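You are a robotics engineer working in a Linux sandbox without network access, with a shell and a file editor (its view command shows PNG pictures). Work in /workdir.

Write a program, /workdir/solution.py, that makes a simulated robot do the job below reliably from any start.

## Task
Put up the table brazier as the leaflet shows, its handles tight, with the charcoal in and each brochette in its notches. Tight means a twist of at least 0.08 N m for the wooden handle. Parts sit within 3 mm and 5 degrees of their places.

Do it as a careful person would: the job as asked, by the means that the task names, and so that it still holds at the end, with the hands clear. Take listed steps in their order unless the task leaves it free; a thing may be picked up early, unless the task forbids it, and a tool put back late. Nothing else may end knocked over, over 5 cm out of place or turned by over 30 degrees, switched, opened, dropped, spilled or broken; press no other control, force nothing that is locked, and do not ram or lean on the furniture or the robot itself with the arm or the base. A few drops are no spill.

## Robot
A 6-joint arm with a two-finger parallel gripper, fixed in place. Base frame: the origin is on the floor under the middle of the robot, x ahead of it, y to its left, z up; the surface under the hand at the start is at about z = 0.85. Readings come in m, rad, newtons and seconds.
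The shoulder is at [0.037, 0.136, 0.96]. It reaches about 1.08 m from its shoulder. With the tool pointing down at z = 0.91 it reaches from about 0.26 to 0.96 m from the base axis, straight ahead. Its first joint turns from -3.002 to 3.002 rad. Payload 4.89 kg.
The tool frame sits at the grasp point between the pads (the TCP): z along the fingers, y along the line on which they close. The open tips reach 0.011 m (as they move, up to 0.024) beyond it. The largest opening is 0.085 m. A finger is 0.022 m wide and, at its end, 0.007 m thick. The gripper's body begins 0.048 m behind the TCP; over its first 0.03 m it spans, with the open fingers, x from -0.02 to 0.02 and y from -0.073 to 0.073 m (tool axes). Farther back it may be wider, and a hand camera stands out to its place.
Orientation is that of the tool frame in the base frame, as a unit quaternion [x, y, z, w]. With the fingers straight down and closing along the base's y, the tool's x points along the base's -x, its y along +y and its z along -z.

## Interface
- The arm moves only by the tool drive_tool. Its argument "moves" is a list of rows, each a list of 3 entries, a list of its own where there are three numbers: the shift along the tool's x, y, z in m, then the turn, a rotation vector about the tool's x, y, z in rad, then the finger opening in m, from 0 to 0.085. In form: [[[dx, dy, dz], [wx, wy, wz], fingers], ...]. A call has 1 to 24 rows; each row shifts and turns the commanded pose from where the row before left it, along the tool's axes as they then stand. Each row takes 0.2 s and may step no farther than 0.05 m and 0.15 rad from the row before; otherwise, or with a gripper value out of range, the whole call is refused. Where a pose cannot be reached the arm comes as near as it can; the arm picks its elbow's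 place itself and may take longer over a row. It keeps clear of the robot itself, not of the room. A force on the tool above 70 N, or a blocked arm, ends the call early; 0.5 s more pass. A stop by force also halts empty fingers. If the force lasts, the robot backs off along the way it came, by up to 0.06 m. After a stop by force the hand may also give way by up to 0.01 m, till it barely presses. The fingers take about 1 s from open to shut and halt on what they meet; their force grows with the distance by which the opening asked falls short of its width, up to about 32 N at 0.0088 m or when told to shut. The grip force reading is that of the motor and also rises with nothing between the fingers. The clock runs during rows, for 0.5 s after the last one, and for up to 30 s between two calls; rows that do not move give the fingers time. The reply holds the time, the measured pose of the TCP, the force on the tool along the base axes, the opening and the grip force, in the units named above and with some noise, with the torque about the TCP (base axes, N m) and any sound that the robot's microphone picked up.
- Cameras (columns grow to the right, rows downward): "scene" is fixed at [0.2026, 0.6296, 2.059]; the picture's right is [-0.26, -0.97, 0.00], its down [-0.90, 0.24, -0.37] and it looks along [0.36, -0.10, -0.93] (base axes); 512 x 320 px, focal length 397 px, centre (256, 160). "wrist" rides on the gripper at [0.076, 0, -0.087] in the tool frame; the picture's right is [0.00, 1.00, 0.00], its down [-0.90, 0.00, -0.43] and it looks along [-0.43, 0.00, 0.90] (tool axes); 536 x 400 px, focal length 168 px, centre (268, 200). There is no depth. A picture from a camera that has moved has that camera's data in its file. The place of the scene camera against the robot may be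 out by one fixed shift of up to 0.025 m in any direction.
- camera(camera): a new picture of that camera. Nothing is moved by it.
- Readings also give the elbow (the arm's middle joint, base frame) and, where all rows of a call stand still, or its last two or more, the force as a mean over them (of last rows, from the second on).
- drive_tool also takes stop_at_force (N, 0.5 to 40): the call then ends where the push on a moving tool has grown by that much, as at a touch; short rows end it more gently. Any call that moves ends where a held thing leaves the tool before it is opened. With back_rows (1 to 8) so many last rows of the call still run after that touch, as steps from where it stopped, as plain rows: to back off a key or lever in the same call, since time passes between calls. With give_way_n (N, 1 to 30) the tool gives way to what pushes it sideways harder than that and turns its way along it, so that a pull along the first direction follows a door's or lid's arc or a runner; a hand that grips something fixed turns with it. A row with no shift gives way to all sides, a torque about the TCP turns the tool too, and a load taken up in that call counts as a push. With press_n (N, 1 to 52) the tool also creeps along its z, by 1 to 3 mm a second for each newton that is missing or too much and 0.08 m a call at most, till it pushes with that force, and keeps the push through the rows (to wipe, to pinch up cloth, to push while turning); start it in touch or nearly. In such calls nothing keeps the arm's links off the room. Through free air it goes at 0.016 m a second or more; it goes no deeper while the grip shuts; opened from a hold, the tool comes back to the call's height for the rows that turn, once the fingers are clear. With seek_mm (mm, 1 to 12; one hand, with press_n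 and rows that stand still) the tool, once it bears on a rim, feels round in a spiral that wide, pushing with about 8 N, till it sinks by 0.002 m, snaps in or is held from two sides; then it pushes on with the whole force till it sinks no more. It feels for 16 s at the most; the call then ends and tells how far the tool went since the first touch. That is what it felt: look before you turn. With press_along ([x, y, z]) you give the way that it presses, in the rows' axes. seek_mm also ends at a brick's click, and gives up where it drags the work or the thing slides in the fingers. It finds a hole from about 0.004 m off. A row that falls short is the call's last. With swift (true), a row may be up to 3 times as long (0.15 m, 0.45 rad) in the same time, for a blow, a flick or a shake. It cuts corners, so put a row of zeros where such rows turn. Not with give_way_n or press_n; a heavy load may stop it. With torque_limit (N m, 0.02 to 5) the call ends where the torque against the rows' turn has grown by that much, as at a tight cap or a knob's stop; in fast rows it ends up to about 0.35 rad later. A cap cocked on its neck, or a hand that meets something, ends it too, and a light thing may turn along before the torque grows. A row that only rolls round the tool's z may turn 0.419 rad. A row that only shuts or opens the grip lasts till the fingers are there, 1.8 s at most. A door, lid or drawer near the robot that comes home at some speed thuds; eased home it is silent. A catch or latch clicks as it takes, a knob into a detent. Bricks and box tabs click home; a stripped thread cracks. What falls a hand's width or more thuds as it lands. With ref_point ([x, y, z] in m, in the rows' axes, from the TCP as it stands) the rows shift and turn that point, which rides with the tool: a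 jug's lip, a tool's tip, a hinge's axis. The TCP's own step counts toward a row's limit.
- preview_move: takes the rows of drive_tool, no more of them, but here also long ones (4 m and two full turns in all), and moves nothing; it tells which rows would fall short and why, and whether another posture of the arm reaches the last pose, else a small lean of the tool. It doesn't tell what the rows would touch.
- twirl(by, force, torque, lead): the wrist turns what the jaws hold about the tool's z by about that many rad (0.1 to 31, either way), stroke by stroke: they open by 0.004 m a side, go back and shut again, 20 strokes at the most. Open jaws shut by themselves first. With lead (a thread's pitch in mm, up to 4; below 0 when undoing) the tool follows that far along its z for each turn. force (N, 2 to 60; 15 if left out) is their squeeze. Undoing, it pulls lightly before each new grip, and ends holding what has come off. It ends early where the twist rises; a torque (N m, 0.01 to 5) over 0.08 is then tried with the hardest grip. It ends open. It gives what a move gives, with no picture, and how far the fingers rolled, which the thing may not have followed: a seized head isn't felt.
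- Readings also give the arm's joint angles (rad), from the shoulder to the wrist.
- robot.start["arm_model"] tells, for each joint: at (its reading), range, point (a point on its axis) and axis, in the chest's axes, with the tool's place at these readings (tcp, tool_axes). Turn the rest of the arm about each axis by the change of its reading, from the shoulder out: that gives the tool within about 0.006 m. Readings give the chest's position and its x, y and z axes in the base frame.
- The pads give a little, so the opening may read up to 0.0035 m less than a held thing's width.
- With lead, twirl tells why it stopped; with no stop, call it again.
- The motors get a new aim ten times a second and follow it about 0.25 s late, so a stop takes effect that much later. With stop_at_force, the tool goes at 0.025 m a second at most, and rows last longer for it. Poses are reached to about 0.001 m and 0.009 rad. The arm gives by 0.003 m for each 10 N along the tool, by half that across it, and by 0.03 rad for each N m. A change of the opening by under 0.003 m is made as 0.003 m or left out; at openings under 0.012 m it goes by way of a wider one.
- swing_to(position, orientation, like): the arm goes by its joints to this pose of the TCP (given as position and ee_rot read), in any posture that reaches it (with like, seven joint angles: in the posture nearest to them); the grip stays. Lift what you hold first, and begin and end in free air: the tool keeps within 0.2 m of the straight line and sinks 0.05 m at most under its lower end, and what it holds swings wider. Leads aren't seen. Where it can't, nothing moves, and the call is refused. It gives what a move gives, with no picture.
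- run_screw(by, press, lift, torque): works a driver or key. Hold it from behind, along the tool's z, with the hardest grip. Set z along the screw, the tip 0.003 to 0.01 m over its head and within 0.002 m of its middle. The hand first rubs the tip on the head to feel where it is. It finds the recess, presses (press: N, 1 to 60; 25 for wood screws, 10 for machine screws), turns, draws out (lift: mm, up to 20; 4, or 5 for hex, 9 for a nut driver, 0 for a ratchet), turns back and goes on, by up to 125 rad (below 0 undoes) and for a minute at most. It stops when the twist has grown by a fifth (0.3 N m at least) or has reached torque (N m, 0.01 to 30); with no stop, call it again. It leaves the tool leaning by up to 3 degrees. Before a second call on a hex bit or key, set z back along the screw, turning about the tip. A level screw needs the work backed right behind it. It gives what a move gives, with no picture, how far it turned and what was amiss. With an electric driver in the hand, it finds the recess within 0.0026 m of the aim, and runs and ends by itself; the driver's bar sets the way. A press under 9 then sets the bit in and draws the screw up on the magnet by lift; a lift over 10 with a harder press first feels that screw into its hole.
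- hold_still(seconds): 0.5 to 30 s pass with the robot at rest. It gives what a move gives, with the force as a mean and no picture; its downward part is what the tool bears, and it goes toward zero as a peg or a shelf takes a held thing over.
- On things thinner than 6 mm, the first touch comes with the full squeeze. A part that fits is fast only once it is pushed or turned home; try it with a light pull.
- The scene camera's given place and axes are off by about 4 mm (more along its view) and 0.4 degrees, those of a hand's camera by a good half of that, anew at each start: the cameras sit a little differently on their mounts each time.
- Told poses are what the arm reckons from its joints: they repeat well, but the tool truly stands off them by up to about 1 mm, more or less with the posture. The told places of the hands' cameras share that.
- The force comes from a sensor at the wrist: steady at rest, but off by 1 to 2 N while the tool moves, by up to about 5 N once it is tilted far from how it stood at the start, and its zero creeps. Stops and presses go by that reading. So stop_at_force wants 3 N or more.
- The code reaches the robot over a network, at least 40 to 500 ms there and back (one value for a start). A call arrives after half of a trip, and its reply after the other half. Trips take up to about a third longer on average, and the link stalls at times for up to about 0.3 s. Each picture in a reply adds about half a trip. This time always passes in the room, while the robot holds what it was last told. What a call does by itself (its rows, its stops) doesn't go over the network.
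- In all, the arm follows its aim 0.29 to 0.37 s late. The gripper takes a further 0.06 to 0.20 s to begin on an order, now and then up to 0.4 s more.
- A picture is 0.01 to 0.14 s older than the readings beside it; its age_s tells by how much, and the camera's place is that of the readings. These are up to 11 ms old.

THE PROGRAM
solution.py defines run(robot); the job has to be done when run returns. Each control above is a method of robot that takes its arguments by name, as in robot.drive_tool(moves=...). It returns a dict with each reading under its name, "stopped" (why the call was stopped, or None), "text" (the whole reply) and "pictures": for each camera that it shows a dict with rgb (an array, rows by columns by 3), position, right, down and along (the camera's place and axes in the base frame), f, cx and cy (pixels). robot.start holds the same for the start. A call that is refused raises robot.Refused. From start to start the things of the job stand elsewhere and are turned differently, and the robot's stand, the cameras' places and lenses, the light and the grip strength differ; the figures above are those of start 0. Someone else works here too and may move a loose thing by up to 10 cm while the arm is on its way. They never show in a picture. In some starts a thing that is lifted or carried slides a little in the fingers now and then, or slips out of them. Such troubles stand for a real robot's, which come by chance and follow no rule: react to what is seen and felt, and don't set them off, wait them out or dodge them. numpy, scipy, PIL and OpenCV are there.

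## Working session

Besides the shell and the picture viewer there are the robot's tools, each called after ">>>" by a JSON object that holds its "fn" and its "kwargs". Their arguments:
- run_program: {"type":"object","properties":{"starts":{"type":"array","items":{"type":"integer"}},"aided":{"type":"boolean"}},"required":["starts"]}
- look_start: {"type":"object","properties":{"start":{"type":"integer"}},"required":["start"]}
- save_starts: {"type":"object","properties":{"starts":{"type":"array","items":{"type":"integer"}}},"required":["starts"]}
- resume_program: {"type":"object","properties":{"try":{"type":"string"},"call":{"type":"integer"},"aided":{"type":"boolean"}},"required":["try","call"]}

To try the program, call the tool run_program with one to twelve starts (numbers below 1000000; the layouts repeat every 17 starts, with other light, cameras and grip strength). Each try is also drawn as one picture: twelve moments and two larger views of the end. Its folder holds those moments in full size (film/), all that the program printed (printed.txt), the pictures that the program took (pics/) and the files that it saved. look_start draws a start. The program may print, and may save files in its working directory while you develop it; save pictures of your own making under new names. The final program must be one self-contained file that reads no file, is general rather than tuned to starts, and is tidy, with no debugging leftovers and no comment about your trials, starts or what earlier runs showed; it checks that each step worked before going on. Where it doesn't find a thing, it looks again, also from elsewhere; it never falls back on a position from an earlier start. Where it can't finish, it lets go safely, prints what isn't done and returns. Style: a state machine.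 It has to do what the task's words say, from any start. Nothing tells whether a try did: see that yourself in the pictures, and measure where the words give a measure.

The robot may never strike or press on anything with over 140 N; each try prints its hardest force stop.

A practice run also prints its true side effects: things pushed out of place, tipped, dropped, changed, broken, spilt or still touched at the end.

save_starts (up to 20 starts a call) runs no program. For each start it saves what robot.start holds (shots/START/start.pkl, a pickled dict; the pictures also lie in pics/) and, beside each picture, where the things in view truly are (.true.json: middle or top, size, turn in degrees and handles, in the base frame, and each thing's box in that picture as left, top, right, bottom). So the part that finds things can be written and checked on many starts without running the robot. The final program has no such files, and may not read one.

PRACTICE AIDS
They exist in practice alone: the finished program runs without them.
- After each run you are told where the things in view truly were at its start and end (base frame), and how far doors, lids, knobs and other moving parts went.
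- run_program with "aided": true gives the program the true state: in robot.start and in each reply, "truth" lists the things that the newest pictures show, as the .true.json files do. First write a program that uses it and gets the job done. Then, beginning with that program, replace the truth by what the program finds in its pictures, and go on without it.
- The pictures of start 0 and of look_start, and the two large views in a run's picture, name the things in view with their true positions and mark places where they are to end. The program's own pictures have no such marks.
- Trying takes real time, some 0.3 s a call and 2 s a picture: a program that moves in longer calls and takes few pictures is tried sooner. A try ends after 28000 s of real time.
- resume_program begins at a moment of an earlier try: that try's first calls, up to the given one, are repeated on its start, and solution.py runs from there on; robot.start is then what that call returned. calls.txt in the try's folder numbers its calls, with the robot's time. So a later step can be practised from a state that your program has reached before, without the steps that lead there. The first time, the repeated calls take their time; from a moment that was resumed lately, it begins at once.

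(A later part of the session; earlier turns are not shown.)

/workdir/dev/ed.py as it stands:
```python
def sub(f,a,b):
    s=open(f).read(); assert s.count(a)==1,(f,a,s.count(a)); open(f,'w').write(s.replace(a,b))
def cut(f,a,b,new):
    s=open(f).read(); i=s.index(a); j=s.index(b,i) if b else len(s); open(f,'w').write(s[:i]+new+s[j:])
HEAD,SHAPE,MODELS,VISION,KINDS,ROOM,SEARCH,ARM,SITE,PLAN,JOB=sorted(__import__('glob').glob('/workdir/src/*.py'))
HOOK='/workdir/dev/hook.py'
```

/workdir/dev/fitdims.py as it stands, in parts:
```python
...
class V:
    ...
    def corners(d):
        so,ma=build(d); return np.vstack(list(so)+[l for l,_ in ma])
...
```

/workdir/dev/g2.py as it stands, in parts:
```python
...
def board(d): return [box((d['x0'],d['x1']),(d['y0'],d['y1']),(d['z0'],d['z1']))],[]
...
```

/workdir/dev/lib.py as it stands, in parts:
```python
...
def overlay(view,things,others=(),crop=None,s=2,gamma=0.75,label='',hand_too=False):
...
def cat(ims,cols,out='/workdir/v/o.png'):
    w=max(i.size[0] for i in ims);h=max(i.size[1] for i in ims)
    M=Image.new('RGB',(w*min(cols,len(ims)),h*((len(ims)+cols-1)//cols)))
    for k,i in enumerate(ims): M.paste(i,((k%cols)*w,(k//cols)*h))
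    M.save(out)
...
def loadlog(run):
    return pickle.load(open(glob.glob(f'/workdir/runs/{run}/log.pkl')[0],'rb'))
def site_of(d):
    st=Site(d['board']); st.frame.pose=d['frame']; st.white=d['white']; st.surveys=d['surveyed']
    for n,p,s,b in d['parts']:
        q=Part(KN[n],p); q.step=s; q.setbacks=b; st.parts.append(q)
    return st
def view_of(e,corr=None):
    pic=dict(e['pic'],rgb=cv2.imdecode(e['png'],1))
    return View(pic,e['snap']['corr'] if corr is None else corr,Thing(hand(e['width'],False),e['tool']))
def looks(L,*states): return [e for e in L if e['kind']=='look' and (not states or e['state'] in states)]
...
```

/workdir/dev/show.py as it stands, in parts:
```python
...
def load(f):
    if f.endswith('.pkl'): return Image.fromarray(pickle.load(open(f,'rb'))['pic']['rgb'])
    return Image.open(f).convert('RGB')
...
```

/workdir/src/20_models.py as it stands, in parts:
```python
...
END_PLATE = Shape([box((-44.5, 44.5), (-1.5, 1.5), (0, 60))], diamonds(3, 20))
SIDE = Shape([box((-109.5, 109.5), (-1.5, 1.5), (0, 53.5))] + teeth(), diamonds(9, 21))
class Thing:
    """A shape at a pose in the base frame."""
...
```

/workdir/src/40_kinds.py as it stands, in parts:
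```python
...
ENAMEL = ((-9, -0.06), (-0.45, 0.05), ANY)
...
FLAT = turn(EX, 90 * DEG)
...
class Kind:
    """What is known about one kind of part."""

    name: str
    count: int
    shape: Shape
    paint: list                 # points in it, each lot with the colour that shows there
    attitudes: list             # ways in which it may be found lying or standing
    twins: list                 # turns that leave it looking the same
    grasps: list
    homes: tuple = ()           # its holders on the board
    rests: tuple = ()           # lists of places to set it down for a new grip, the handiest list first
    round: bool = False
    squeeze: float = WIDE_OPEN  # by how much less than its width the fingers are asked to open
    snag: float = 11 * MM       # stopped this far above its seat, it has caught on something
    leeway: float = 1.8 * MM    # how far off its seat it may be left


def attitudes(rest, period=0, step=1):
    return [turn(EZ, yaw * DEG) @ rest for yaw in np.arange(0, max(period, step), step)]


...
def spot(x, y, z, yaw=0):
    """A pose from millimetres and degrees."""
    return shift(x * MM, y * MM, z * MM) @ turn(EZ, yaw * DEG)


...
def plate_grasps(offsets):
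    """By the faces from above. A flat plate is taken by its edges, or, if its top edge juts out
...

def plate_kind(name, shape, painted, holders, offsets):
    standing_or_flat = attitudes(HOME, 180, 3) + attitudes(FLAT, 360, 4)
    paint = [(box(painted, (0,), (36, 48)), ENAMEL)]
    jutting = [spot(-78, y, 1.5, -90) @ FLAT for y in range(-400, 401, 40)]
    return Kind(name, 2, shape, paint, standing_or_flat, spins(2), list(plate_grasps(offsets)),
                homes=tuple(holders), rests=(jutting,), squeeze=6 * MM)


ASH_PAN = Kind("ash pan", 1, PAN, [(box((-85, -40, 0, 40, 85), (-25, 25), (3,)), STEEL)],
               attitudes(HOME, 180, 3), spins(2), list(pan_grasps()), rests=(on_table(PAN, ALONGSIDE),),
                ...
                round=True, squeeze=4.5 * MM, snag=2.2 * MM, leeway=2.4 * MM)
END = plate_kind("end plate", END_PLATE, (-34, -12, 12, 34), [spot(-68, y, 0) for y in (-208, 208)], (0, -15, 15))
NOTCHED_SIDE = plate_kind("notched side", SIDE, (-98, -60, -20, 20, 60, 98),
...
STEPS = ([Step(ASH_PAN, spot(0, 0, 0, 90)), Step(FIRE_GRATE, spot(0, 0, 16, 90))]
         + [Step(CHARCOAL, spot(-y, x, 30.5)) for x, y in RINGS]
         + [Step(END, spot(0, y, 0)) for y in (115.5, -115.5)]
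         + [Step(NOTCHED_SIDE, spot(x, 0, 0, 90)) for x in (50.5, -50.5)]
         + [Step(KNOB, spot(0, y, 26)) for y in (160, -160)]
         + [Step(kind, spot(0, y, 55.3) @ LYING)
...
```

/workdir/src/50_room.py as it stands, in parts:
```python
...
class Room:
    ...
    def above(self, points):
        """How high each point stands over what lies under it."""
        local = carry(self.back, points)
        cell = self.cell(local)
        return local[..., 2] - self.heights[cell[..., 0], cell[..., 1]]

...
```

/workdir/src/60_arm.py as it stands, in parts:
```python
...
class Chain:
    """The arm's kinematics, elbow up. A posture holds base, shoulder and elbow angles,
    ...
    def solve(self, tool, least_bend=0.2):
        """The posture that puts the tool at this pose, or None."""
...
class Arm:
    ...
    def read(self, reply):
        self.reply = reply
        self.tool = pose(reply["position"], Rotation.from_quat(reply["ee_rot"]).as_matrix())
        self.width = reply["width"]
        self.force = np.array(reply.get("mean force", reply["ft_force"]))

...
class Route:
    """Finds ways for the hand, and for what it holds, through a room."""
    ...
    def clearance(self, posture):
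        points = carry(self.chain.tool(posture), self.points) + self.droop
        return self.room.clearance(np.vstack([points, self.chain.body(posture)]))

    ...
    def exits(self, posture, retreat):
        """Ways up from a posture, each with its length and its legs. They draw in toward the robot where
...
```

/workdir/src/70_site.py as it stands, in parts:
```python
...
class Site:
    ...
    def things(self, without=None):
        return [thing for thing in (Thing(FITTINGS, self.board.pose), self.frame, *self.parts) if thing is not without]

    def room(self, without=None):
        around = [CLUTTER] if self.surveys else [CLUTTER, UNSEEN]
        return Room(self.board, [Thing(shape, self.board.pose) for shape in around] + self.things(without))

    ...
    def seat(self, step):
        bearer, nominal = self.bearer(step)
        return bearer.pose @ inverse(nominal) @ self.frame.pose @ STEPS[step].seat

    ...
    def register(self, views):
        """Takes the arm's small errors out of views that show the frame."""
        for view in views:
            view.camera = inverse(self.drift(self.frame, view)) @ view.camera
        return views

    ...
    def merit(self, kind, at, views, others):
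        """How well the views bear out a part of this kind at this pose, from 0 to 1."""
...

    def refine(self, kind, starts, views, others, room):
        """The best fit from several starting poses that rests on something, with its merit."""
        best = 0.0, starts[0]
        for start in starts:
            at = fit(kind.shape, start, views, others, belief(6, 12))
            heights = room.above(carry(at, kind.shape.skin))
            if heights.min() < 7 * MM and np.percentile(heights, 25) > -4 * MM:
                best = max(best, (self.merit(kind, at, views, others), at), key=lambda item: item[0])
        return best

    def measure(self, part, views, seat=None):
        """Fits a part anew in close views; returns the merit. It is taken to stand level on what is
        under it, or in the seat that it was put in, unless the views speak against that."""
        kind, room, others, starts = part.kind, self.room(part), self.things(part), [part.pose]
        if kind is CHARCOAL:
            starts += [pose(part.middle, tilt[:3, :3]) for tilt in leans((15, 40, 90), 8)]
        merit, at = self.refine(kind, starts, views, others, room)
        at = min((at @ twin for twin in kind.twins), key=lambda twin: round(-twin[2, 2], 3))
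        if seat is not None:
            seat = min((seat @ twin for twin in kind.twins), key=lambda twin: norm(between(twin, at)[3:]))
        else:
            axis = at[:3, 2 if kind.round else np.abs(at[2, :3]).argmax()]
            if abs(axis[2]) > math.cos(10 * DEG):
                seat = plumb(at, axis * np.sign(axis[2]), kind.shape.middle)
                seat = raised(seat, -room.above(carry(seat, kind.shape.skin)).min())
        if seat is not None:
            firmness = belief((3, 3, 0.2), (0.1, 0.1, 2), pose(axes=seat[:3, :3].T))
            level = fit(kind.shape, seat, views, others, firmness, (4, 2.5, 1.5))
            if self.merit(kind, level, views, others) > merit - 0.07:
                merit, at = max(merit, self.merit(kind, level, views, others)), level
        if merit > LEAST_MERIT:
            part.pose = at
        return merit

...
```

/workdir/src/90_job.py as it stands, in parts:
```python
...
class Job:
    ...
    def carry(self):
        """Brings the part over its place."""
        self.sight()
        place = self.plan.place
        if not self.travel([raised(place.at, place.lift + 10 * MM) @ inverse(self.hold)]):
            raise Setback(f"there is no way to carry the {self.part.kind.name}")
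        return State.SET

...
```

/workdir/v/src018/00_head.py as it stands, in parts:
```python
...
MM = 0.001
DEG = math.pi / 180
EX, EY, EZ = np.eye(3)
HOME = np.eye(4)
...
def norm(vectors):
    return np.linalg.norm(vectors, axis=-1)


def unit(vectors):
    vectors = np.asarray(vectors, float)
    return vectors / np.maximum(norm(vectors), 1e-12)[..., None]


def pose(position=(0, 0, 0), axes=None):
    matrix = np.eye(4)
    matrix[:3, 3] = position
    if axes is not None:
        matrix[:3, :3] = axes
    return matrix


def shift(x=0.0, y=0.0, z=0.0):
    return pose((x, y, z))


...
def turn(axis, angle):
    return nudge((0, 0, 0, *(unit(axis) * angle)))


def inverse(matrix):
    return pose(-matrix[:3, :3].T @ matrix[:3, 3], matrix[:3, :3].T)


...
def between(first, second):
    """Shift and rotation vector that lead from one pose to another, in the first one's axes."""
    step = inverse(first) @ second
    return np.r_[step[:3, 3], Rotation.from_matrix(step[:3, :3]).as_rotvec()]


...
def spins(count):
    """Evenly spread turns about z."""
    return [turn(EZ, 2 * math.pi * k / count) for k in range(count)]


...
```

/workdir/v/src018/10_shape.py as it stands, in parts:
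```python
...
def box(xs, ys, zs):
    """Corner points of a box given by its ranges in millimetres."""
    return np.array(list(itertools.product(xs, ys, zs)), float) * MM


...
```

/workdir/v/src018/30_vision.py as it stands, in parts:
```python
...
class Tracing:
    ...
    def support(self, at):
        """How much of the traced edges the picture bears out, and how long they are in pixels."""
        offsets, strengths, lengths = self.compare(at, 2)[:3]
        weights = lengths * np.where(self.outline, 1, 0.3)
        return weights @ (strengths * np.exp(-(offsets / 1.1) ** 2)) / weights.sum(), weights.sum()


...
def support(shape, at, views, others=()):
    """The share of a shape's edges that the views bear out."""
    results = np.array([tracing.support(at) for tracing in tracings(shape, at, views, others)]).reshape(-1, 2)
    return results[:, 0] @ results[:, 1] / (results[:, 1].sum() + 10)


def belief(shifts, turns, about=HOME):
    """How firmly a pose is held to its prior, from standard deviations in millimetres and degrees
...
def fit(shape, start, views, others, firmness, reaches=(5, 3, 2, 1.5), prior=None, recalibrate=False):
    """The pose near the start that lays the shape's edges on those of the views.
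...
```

View /workdir/v/o.png

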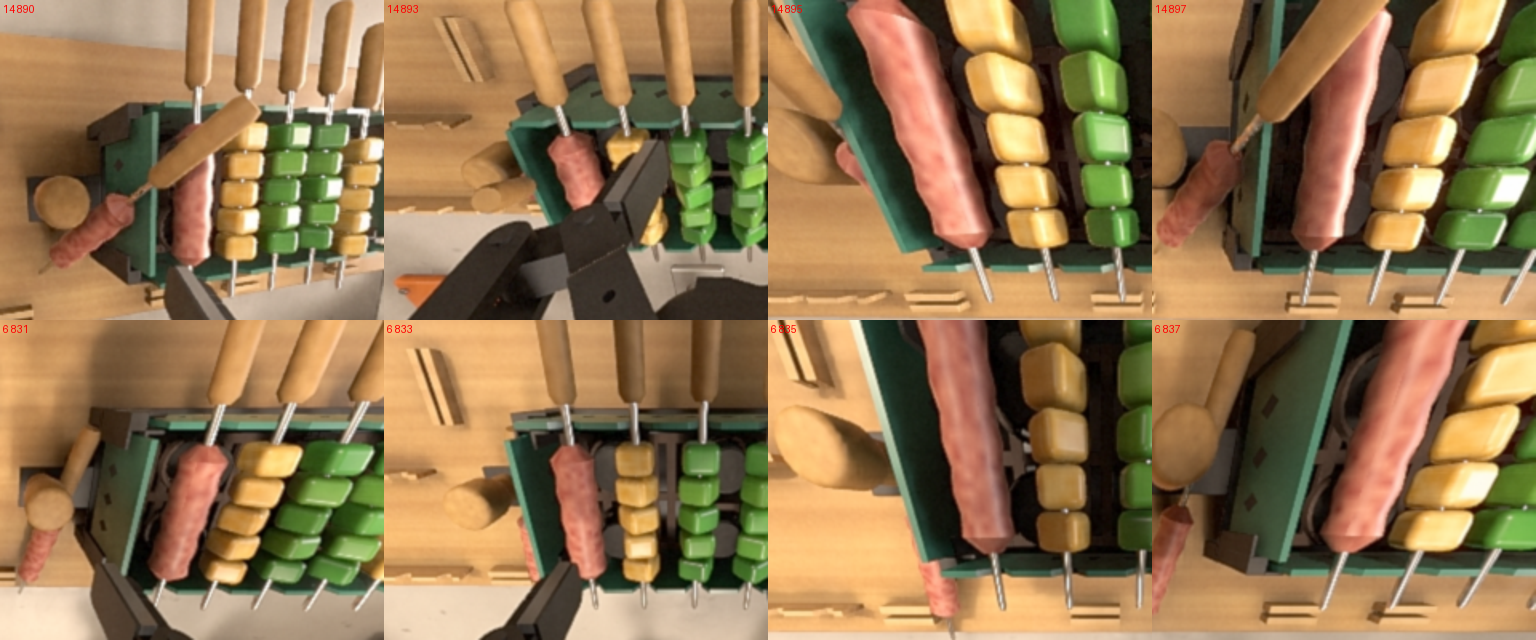

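```bash
cd /workdir; cat > dev/t44.py <<'E'
exec(open('/workdir/dev/lib.py').read())
np.set_printoptions(precision=1)
L=loadlog('024_start1'); E=[e for e in looks(L,'CHECK') if 366<e['call']<379]; st=site_of(E[0]['snap']); p=st.parts[E[0]['snap']['part']]; B=inverse(st.board.pose)
vs=st.register([view_of(e) for e in E]); ims=[]
print([(carry(B,x['centre'])*1e3,x['tilt']) for x in E[-1]['truth'] if x['name']=='notched side'])
o=st.things(p); at=fit(p.shape,p.pose,vs,o,belief(6,12)); print(between(p.pose,at)*[1e3,1e3,1e3,57,57,57],st.merit(p.kind,at,vs,o),st.merit(p.kind,p.pose,vs,o),[round(support(p.shape,at,[v],o),2) for v in vs])
for v,e in zip(vs,E): ims.append(overlay(v,[Thing(p.shape,at)],o,s=1.5,label=str(e['call'])))
cat(ims,2)
E
python3 dev/t44.py; awk '/^3[5-9][0-9] |^   (held|lower|check|stop) 3[5-9][0-9]/' runs/024_start1/verbose.txt
```

```text
[(array([100.9, 120.5,  29.3]), 2), (array([49. ,  0.5, 59.3]), 3)]
[ 0.3  3.5 -2.4  2.3  0.1  0.1] 0.4161662458108776 0.2912704172700772 [np.float64(0.38), np.float64(0.6), np.float64(0.53), np.float64(0.21)]
   held 355 [-0.  -0.3  0. ] [0. 0.] sup 0.85 w 2.9 f 18 err [0.2 0.2 0.2] t2
   held 360 [ 0.  -0.1  0. ] [-0. -0.] sup 0.61 w 2.9 f 18 err [ 0.4 -0.4  1.1] t0
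   stop 367 stopped in row 16: the force on the tool chan [-0.1  0.5  0.8]
   lower 367 h 0.6 drift [-0.   0.  -0.1] off [0.2 0.1]
390 step 10 notched side [51.8 16.2 62.4] tilt 9 merit 0.59 plan 3.8 lean 13 final 1 err [ 2.9 16.2  2.4] t3 t 1665
   held 398 [-0.  -0.5 -0. ] [-0. -0.] sup 0.59 w 3.2 f 19 err [-0.1 14.5  5.3] t8
```

View /workdir/v/o.png

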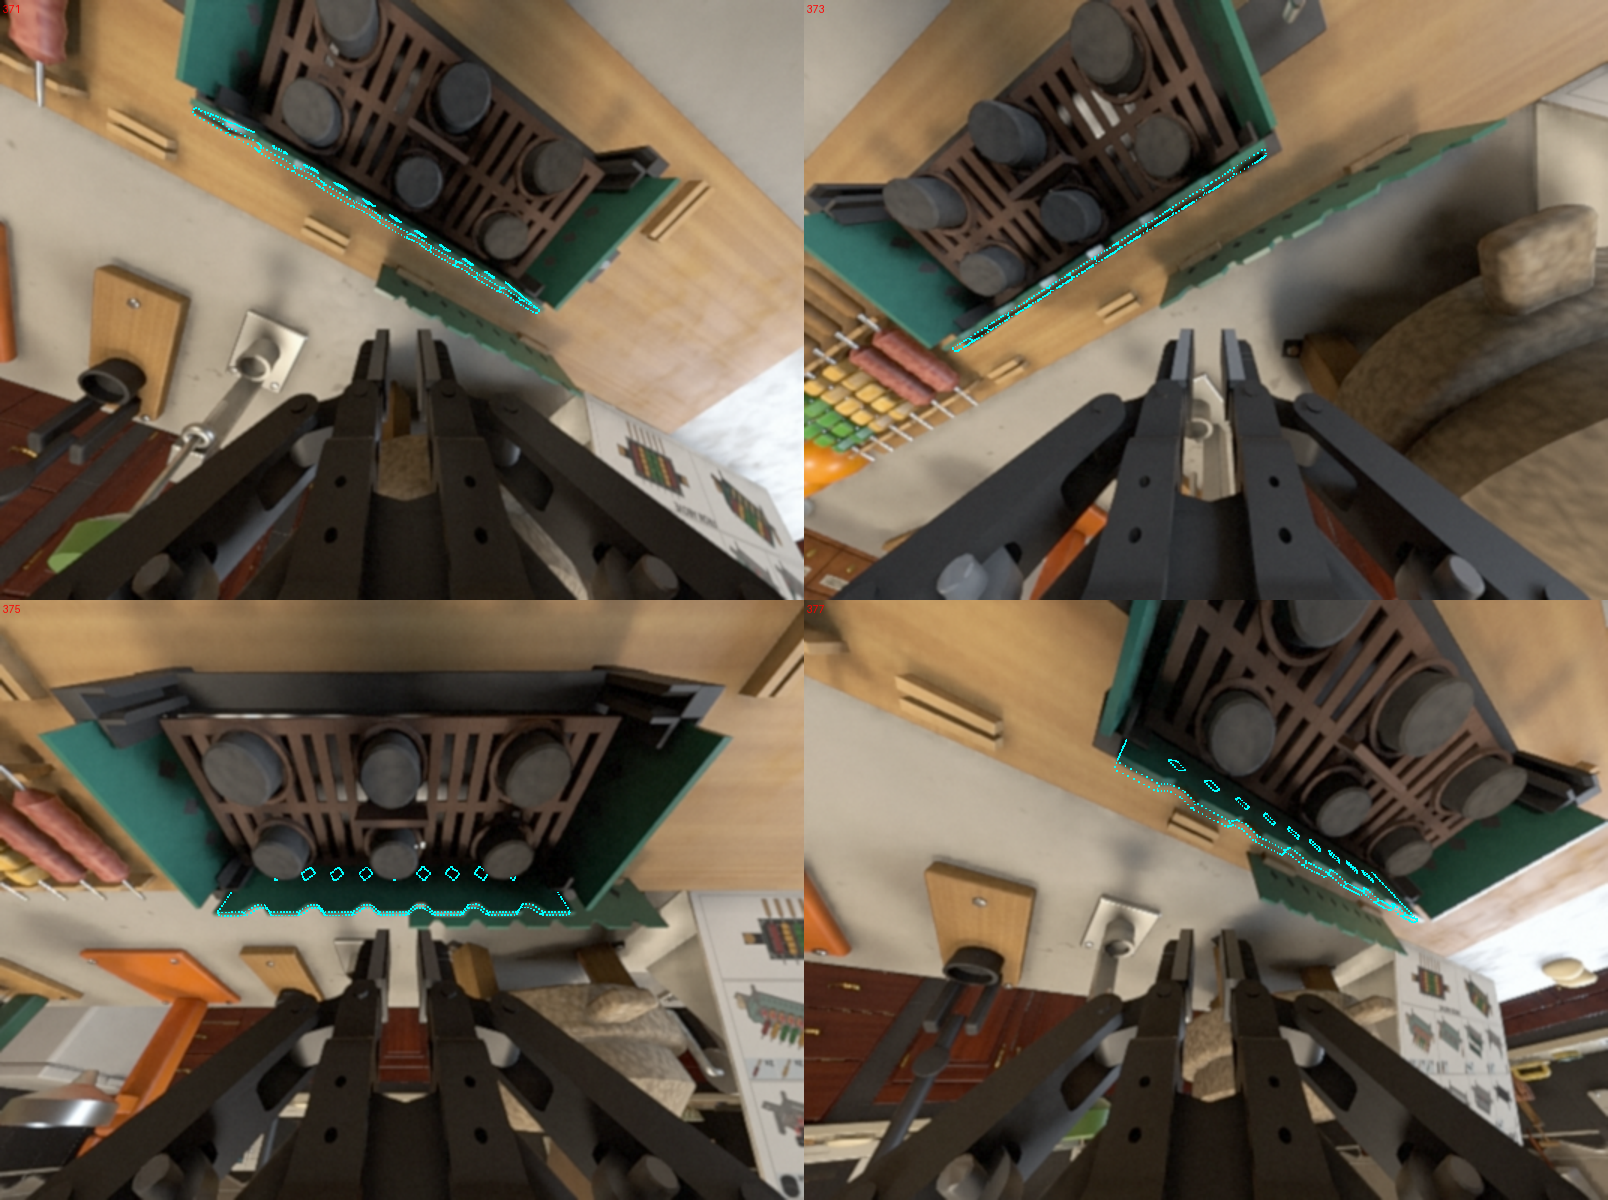

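```bash
cd /workdir; rm -rf v/src024; cp -r src v/src024; cat > dev/e50.py <<'E'
exec(open('/workdir/dev/ed.py').read())
sub(KINDS,'''    rests: tuple = ()           # lists''','''    rivals: tuple = ()          # small moves that a fit to its edges may fail to make
    rests: tuple = ()           # lists''')
cut(KINDS,'def plate_kind','ASH_PAN = ','''def plate_kind(name, shape, holders, offsets):
    standing_or_flat = attitudes(HOME, 180, 3) + attitudes(FLAT, 360, 4)
    end = shape.corners[:, 0].max() / MM - 8
    paint = [(box(xs, (0,), (10, 36, 48)), ENAMEL) for xs in ((-0.6 * end, -10, 10, 0.6 * end), (-end,), (end,))]
    rivals = [shift(x * MM) for x in (-38, -19, 19, 38)] + [turn(EX, lean * DEG) for lean in (-3.5, 3.5)]
    jutting = [spot(-78, y, 1.5, -90) @ FLAT for y in range(-400, 401, 40)]
    return Kind(name, 2, shape, paint, standing_or_flat, spins(2), list(plate_grasps(offsets)),
                homes=tuple(holders), rivals=tuple(rivals), rests=(jutting,), squeeze=6 * MM)


''')
cut(KINDS,'END = plate_kind','KNOB = ','''END = plate_kind("end plate", END_PLATE, [spot(-68, y, 0) for y in (-208, 208)], (0, -15, 15))
NOTCHED_SIDE = plate_kind("notched side", SIDE, [spot(100.5, y, 0, 90) for y in (-120, 120)], (0, -34, 34, -68, 68))
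''')
cut(SITE,'    def refine(','    def measure(','''    def refine(self, kind, starts, views, others, room):
        """The best fit that rests on something, with its merit: from several starting poses, then from its rivals."""
        best = 0.0, starts[0]
        for _ in range(3):
            before = best[0]
            for start in starts:
                at = fit(kind.shape, start, views, others, belief(6, 12))
                heights = room.above(carry(at, kind.shape.skin))
                if heights.min() < 7 * MM and np.percentile(heights, 25) > -4 * MM:
                    best = max(best, (self.merit(kind, at, views, others), at), key=lambda item: item[0])
            starts = [best[1] @ rival for rival in kind.rivals if best[0] > before + 0.05]
        return best

''')
E
python3 dev/e50.py; cat > dev/t45.py <<'E'
exec(open('/workdir/dev/lib.py').read())
np.set_printoptions(precision=1)
import os
def episodes(L,state):
    for i,e in enumerate(L):
        if e['kind']=='state' and e['state']==state and e['snap']:
            j=next((k for k in range(i+1,len(L)) if L[k]['kind']=='state'),len(L))
            if j>i+1: yield e,L[i+1:j],(L[j] if j<len(L) else None)
if __name__=='__main__':
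  rows=[]
  for run in sorted(glob.glob('/workdir/runs/024_start*'))[int(sys.argv[1])::2]:
    L=loadlog(os.path.basename(run))
    for e,E,nx in episodes(L,'CHECK'):
        d=e['snap']
        if not 8<=d['step']<=11: continue
        st=site_of(d); p=st.parts[d['part']]; vs=st.register([view_of(x) for x in E[:2]]); seat=st.seat(d['step']); o=st.things(p); room=st.room(p)
        FR0=shift(*np.round((st.frame.pose[:2,3]-(.642,.365))/.025)*.025+(.642,.365),.892)
        tr=min((x for y in E for x in y['truth'] if x['name']==p.kind.name),key=lambda x:norm(np.array(x['centre'])-p.middle),default=None)
        if tr is None: continue
        t=carry(inverse(FR0@STEPS[d['step']].seat),tr['centre'])-p.shape.middle
        def show(at):
            at=min((at@w for w in p.kind.twins),key=lambda w:norm(between(seat,w)[3:])); return '%s %4.1f'%((carry(inverse(seat)@at,p.shape.middle)-p.shape.middle)*1e3,between(seat,at)[3]/DEG)
        m,at=st.refine(p.kind,[p.pose],vs,o,room); m2=st.measure(p,vs,seat)
        edge=[abs(unit(v.eye-p.middle)@seat[:3,1]) for v in vs]
        print(run[-7:],d['step'],'true',t*1e3,tr['tilt'],'free %.2f'%m,show(at),'final %.2f'%m2,show(p.pose),'%.2f %.2f'%tuple(edge))
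E
(python3 dev/t45.py 0 > v/a.txt &  python3 dev/t45.py 1 > v/b.txt; wait); cat v/a.txt v/b.txt
```

```text
_start1 8 true [0.  0.5 0. ] 0 free 0.79 [0.2 0.2 0.9]  0.2 final 0.79 [0.4 0.1 0.4]  0.0 0.14 0.32
_start1 9 true [-1.   0.5  0. ] 0 free 0.79 [-1.4 -0.2 -0.9] -0.3 final 0.79 [-1.5  0.1 -0.1]  0.0 0.00 0.23
_start1 10 true [0.  1.5 0. ] 3 free 0.79 [-0.2 -0.7  1.3] -6.6 final 0.79 [-0.2 -0.7  1.3] -6.6 0.13 0.02
_start1 10 true [0.  0.5 0. ] 0 free 0.66 [-0.5 -3.2  0.4] -7.6 final 0.79 [-0.4  0.6  0. ]  0.0 0.12 0.23
start12 8 true [-1.  -0.5  0. ] 0 free 0.80 [-0.6 -0.5  0.8] -0.0 final 0.80 [-0.5 -0.6  0.3] -0.0 0.13 0.33
start12 9 true [-1.  -0.5  0. ] 0 free 0.88 [-0.6 -0.4  0.2] -0.4 final 0.89 [-0.6 -0.2  0.1] -0.0 0.00 0.61
start12 10 true [1.  0.5 0. ] 2 free 0.73 [ 1.  -1.2  0.4] -6.2 final 0.73 [ 1.  -1.2  0.4] -6.2 0.13 0.02
start12 10 true [1.  1.5 0. ] 3 free 0.70 [ 0.6 -1.   1. ] -7.1 final 0.70 [ 0.6 -1.   1. ] -7.1 0.13 0.34
start12 10 true [1.  0.5 0. ] 2 free 0.76 [0.6 1.7 0.6]  4.7 final 0.76 [ 0.6 -0.7  0.2]  0.0 0.13 0.34
start12 11 true [ 0.  -0.5  0. ] 0 free 0.90 [ 0.2 -0.1  0.6]  0.1 final 0.90 [ 0.1 -0.2  0.1]  0.0 0.13 0.01
start15 8 true [0.  0.5 0. ] 0 free 0.75 [0.1 0.2 0.9] -0.0 final 0.75 [0.2 0.1 0.3] -0.0 0.14 0.31
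start15 9 true [-1.  -0.5  0. ] 0 free 0.72 [-0.6 -0.5  0.4] -0.1 final 0.81 [-0.6 -0.4  0.2] -0.0 0.12 0.69
start15 10 true [ 1.  -0.5  0. ] 0 free 0.80 [ 0.4 -0.3  0.6] -0.4 final 0.80 [ 0.3 -0.2  0.1] -0.0 0.12 0.02
_start4 8 true [-1.   0.5  0. ] 0 free 0.83 [-0.6  0.2  0.7]  0.3 final 0.85 [-0.7  0.2  0.2] -0.0 0.02 0.34
_start4 9 true [0.  0.5 0. ] 0 free 0.89 [-0.1  0.3  0.1] -0.0 final 0.89 [-0.   0.3  0. ] -0.0 0.02 0.23
_start4 10 true [1.  0.5 0. ] 2 free 0.85 [1.2 1.  0.1] -2.0 final 0.85 [1.2 2.  0. ] -0.0 0.14 0.49
_start4 10 true [ 0.  -0.5  0. ] 0 free 0.84 [-0.   0.1  0.3]  0.0 final 0.84 [-0.   0.   0.2]  0.0 0.13 0.48
_start6 8 true [ 0.  -0.5  0. ] 0 free 0.85 [ 0.2 -0.4  0.8]  0.0 final 0.85 [ 0.1 -0.5  0.3]  0.0 0.13 0.32
_start6 9 true [1.  0.5 0. ] 0 free 0.88 [ 0.8  0.5 -0. ] -0.5 final 0.88 [ 0.8  0.7 -0. ] -0.0 0.01 0.22
_start6 10 true [ 0.  -0.5  0. ] 0 free 0.82 [-0.   1.9  0.5]  4.1 final 0.82 [-0.1 -0.2  0.1]  0.0 0.13 0.12
_start6 11 true [ 0.  -0.5  0. ] 0 free 0.89 [ 0.1 -0.1  0.5]  0.2 final 0.89 [ 0.  -0.2  0.1]  0.0 0.12 0.01
_start8 8 true [0.  0.5 0. ] 0 free 0.79 [0.1 0.3 0.9] -0.1 final 0.79 [0.2 0.3 0.4] -0.0 0.14 0.32
_start8 9 true [0.  0.5 0. ] 180 free 0.59 [ 0.2 -0.9 -0.7] -3.2 final 0.59 [ 0.2 -0.9 -0.7] -3.2 0.13 0.37
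_start8 10 true [1.  0.5 0. ] 0 free 0.81 [1.  0.1 0.4] -0.3 final 0.81 [0.9 0.2 0.1] -0.0 0.13 0.02
start10 8 true [-1.   0.5  0. ] 0 free 0.79 [-0.6  0.2  0.7]  0.1 final 0.80 [-0.5  0.   0.2]  0.0 0.14 0.31
start10 9 true [1.  1.5 0. ] 1 free 0.82 [0.4 1.3 0.1] -1.3 final 0.82 [ 0.3  1.9 -0. ] -0.0 0.01 0.22
start10 9 true [-1.   1.5  0. ] 2 free 0.78 [-0.7  1.   0.3] -2.6 final 0.78 [-0.7  1.   0.3] -2.6 0.01 0.61
start10 10 true [ 0.  -0.5  0. ] 0 free 0.80 [-0.3 -0.2  0.5] -0.0 final 0.80 [-0.4 -0.2  0.1] -0.0 0.07 0.22
start14 8 true [0.  0.5 0. ] 0 free 0.79 [ 0.5 -0.2  0.6] -0.2 final 0.82 [ 0.3 -0.2  0.2]  0.0 0.13 0.33
start14 9 true [ 0.  -0.5  0. ] 0 free 0.90 [-0.2 -0.3  0.1] -0.5 final 0.90 [-0.2 -0.2  0.1] -0.0 0.01 0.61
start14 10 true [1.  0.5 0. ] 0 free 0.83 [1.1 1.8 0.6]  3.4 final 0.83 [1.  0.  0.1] -0.0 0.12 0.12
start14 11 true [ 1.  -0.5  0. ] 2 free 0.88 [ 0.9 -1.1  0.4]  2.5 final 0.88 [ 0.9 -2.3  0.1]  0.0 0.14 0.18
start14 11 true [ 1.  -0.5  0. ] 0 free 0.87 [ 0.9 -0.5  0.5]  0.1 final 0.87 [ 0.9 -0.5  0.2] -0.0 0.13 0.19
start16 8 true [1.  0.5 0. ] 0 free 0.77 [0.6 0.1 0.4]  0.2 final 0.77 [0.6 0.1 0.2]  0.0 0.04 0.40
start16 9 true [-1.   0.5  0. ] 0 free 0.84 [-1.8  0.1 -0.1] -0.6 final 0.84 [-1.7  0.4 -0. ] -0.0 0.03 0.24
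start16 10 true [0.  0.5 0. ] 0 free 0.67 [-0.  -1.6  0.7] -4.1 final 0.77 [-0.1  0.3  0.2] -0.0 0.07 0.38
start16 11 true [-1.   0.5  0. ] 1 free 0.80 [-0.6 -0.1 -0.2] -1.8 final 0.80 [-0.6  0.7 -0.1] -0.0 0.14 0.22
_start5 8 true [-0.   0.5  0. ] 0 free 0.83 [-0.1  0.1  0.8]  0.2 final 0.83 [ 0.1 -0.   0.4]  0.0 0.13 0.32
_start5 9 true [-1.   0.5  0. ] 180 free 0.67 [-0.6 -2.1 -0.6] -3.8 final 0.71 [-0.8 -0.2 -0.3] -0.0 0.00 0.60
_start5 10 true [ 0.  -0.5  0. ] 0 free 0.85 [-0.2 -0.2  0.2]  0.0 final 0.85 [-0.4 -0.2  0. ] -0.0 0.13 0.15
_start5 11 true [1.  0.5 0. ] 0 free 0.83 [ 0.6 -0.1 -0. ] -0.2 final 0.83 [ 0.6 -0.  -0. ] -0.0 0.13 0.19
_start7 8 true [-0.  -0.5  0. ] 0 free 0.75 [-0.5 -0.6  0.7] -0.1 final 0.77 [-0.4 -0.6  0.2]  0.0 0.14 0.32
_start7 9 true [-0.  -0.5  0. ] 180 free 0.79 [-0.5 -0.  -1.8] -0.2 final 0.79 [-0.5 -0.  -1.8] -0.2 0.01 0.24
_start9 8 true [0.  0.5 0. ] 0 free 0.77 [ 0.7 -0.3 -0. ] -1.4 final 0.77 [0.5 0.4 0. ] -0.0 0.00 0.39
_start9 9 true [-1.   0.5  0. ] 0 free 0.69 [-1.3  0.6  0.8]  0.5 final 0.72 [-1.3  0.7  0.3]  0.0 0.00 0.60
_start9 10 true [ 0.  -0.5  0. ] 0 free 0.76 [ 0.3 -0.1  0.2] -0.4 final 0.76 [0.3 0.2 0. ]  0.0 0.13 0.22
_start9 11 true [ 0.  -0.5  0. ] 0 free 0.72 [ 0.4 -0.   0.9]  0.5 final 0.72 [ 0.2 -0.3  0.1]  0.0 0.13 0.02
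```

```bash
cd /workdir; cat > dev/t46.py <<'E'
exec(open('/workdir/dev/lib.py').read())
np.set_printoptions(precision=3)
L=loadlog('024_start10'); d=[e for e in L if e['snap']][-2]['snap']; st=site_of(d); B=inverse(st.board.pose)
ch=Chain(pickle.load(open('/workdir/shots/10/start.pkl','rb')))
print(B@d['aim'],ch.solve(d['aim'],0.02),d['opening'])
r=Route(ch,st.room(),d['opening']); p=ch.solve(d['aim'],0.02)
if p is not None:
    print(r.clearance(p))
    for h,legs in r.exits(p,.09): print(h,[np.array([r.clearance(q) for q in leg[::2]])*1e3 for leg in legs])
E
python3 dev/t46.py; tail -22 runs/024_start10/verbose.txt | cut -c1-150 | head -12
```

```text
[[-0.001 -1.    -0.03   0.101]
 [-1.     0.001  0.001  0.085]
 [-0.001  0.03  -1.     0.165]
 [ 0.     0.     0.     1.   ]] None 0.085
   held 682 [ 0.1 -0.4 -0. ] [0. 0.] sup 0.86 w 2.7 f 18 err [ 0.4 -0.9  0.4] t1
!! 686 CARRY DROP at [ 101 -119   88]
702 step 10 notched side [ 101.9 -119.1   30.2] tilt 3 merit 0.82 plan 2.2 lean 2 final 1 err [ 1.  -0.   0.2] t4 t 3123
   held 711 [0.  0.1 0. ] [0. 0.] sup 0.81 w 2.7 f 18 err [ 0.9 -0.2  0.4] t3
   held 715 [0.  0.2 0. ] [ 0. -0.] sup 0.66 w 2.7 f 18 err [1.3 0.4 0.3] t0
   stop 720 stopped in row 16: the force on the tool chan [ 0.  -0.3  1. ]
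   lower 720 h 0.2 drift [ 0.3  0.2 -0. ] off [ 0.5 -0.5]
   check 726 [ 0.2 -0.4  0.1] 0.0   true [0.5 0.  0. ] 0
731 step 11 notched side [101.3 120.2  30.4] tilt 2 merit 0.79 plan 2.6 lean 2 final 1 err [0.2 0.2 0.4] t2 t 3413
   held 737 [-0.  -0.3 -0. ] [-0.  0.] sup 0.86 w 2.7 f 18 err [0.5 0.2 0.9] t2
!! 741 CARRY DROP at [100 120  98]
!! 744 SEARCH there is no view of that part of the table
```

```bash
cd /workdir; cat > dev/t47.py <<'E'
exec(open('/workdir/dev/lib.py').read())
np.set_printoptions(precision=1)
import os
for run in sorted(glob.glob('/workdir/runs/024_start*')+glob.glob('/workdir/runs/018_start*')):
    L=loadlog(os.path.basename(run)); last={}; out=[]
    for e in looks(L):
        d=e['snap']
        if not d or d['step'] is None: continue
        for x in e['truth'] or []:
            n=x['name']
            k={'ash pan':0,'fire grate':1,'grate':1}.get(n, -1 if 'frame' in n or 'base' in n else None)
            if k is None or d['step']<=k: continue
            c=np.array(x['centre'])*1e3
            if n not in last: last[n]=c
            if norm(c-last[n])>1.5: out.append(f"{n} {c-last[n]} call {e['call']} {e['state']} step {d['step']}"); last[n]=c
    print(os.path.basename(run),out)
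print({x['name'] for e in looks(L) for x in e['truth'] or []})
E
python3 dev/t47.py
```

```text
018_start0 []
018_start1 []
018_start10 []
018_start11 []
018_start12 []
018_start13 []
018_start14 []
018_start15 []
018_start5 []
018_start6 []
018_start7 []
018_start8 []
024_start1 []
024_start10 []
024_start12 []
024_start14 []
024_start15 []
024_start16 []
024_start4 []
024_start5 []
024_start6 []
024_start7 []
024_start8 ['brazier frame [-5.  0.  0.] call 602 SEARCH step 11', 'ash pan [-5.  0.  0.] call 602 SEARCH step 11', 'fire grate [-5.  0.  0.] call 602 SEARCH step 11']
024_start9 []
{'charcoal briquette', 'notched side', 'brazier frame', 'ash pan', 'fire grate', 'end plate', 'kefta brochette', 'pepper brochette', 'chicken brochette'}
```

```bash
cd /workdir; head -14 runs/024_start16/verbose.txt | cut -c1-170; awk '/^5[6-9][0-9] |^!! 5[6-9]|^   (held|lower|check|stop) 5[6-9][0-9]/' runs/024_start8/verbose.txt | cut -c1-170; grep -h "check" runs/0{17,18,24}_start*/verbose.txt | wc -l; for r in runs/0{18,24}_start*; do grep -A14 "step 0 ash" $r/verbose.txt | grep -m1 check | cut -c1-100; done
```

```text
   stop 17 stopped in row 17: the force on the tool chan [0.2 0.4 0.8]
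survey 39 [] [742.3 365.1 892.5] t 496
44 step 0 ash pan [-21.7 480.1   4.5] tilt 6 merit 0.70 plan 5.0 lean 36 final 1 err [-0.2  1.1 -2.4] t6 t 539
   held 54 [ 0.  -0.6  0.1] [-0.2 -0.1] sup 0.43 w 3.2 f 17 err [ 0.2  1.  -0.4] t7
   held 58 [ 4.6 -0.8 -3.5] [ -1.8 -22.7] sup 0.56 w 3.2 f 16 err [  0.   -6.9 -21.4] t1
   stop 62 stopped in row 8: the force on the tool chang [1.3 0.  0.9]
   lower 62 h 6.7 drift [ 0.2  0.  -0.2] off [-0.6 -0.1]
   check 73 [-0.3  0.3 -0.3] 0.4   true [0. 3. 0.] 0
78 step 1 grate [ -0.2 300.5  11.3] tilt 0 merit 0.80 plan 2.4 lean 20 final 1 err [0.1 0.5 0.3] t0 t 671
   held 87 [-0.  -0.3  0.1] [-0. -0.] sup 0.70 w 4.0 f 18 err [-0.7  0.8  0.2] t0
   held 91 [ 0.5 -0.4 -0.1] [-0.  0.] sup 0.62 w 4.0 f 18 err [-0.5  0.1  0.5] t0
   stop 97 stopped in row 16: the force on the tool chan [ 0.5 -0.7 -2.3]
   lower 97 h 0.3 drift [ 0.2 -0.1 -0.1] off [-0.1 -0.2]
   check 103 [ 0.  -0.1  0.2] 0.1   true [0. 0. 0.] 0
586 step 11 notched side [83.2 90.6 11.8] tilt 77 merit 0.86 plan 7.5 lean 13 final 0 err [0.2 0.6 0.8] t77 t 2749
   held 596 [-0.  -1.1 -0. ] [ 0. -0.] sup 0.21 w 60.1 f 21 
   stop 597 stopped in row 11: the held thing left the to [-2.2  0.6  0.6]
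!! 597 CARRY the arm did not get through (stopped in row 11: the held thing left the tool; the commanded pose is now the measured one)
575
   check 65 [ 1.   0.3 -0.1] 0.6   true [1. 0. 0.] 0
   check 66 [ 0.1 -1.4 -0.2] 0.6   true [ 0. -2.  0.] 0
   check 89 [-0.  -0.  -0.2] 0.4   true [-0.  0.  0.] 0
   check 65 [0.4 0.3 0. ] 0.1   true [0. 0. 0.] 0
   check 76 [ 0.8 -1.4 -0.3] 0.1   true [ 1. -2.  0.] 0
   check 86 [-0.7  0.3 -0.1] 0.3   true [-1.  0.  0.] 0
   check 83 [ 0.8  1.  -0.1] 0.3   true [1. 1. 0.] 0
   check 87 [-0.1  0.7 -0.1] 0.2   true [0. 1. 0.] 0
   check 104 [-0.3  0.1 -0.2] 0.2   true [-0.  0.  0.] 0
   check 68 [-0.5  0.4 -0.2] 0.3   true [-1.  0.  0.] 0
   check 93 [-0.1  0.5 -0.2] 0.1   true [-0.  0.  0.] 0
   check 95 [ 0.1 -1.6 -0.3] 0.2   true [ 0. -2.  0.] 0
   check 66 [ 0.5 -0.9 -0.2] 0.6   true [ 0. -1.  0.] 0
   check 97 [-0.3 -0.5 -0.2] 0.3   true [-0. -1.  0.] 0
   check 69 [ 0.6  0.6 -0.2] 0.4   true [-0.  1.  0.] 0
   check 68 [ 1.1 -0.3 -0.2] 0.2   true [ 1. -1.  0.] 0
   check 101 [ 0.9  0.5 -0.1] 0.3   true [1. 0. 0.] 0
   check 73 [-0.3  0.3 -0.3] 0.4   true [0. 3. 0.] 0
   check 71 [-0.   0.8 -0.1] 0.4   true [0. 1. 0.] 0
   check 104 [ 0.4 -0.6 -0.2] 0.2   true [-0. -1.  0.] 0
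   check 68 [-0.3  0.7 -0.2] 0.2   true [0. 1. 0.] 0
   check 118 [ 0.9  0.2 -0.2] 0.1   true [1. 0. 0.] 0
   check 94 [ 0.2 -0.1 -0.2] 0.5   true [0. 0. 0.] 0
   check 89 [ 0.4  0.2 -0.1] 0.2   true [1. 0. 0.] 0
```

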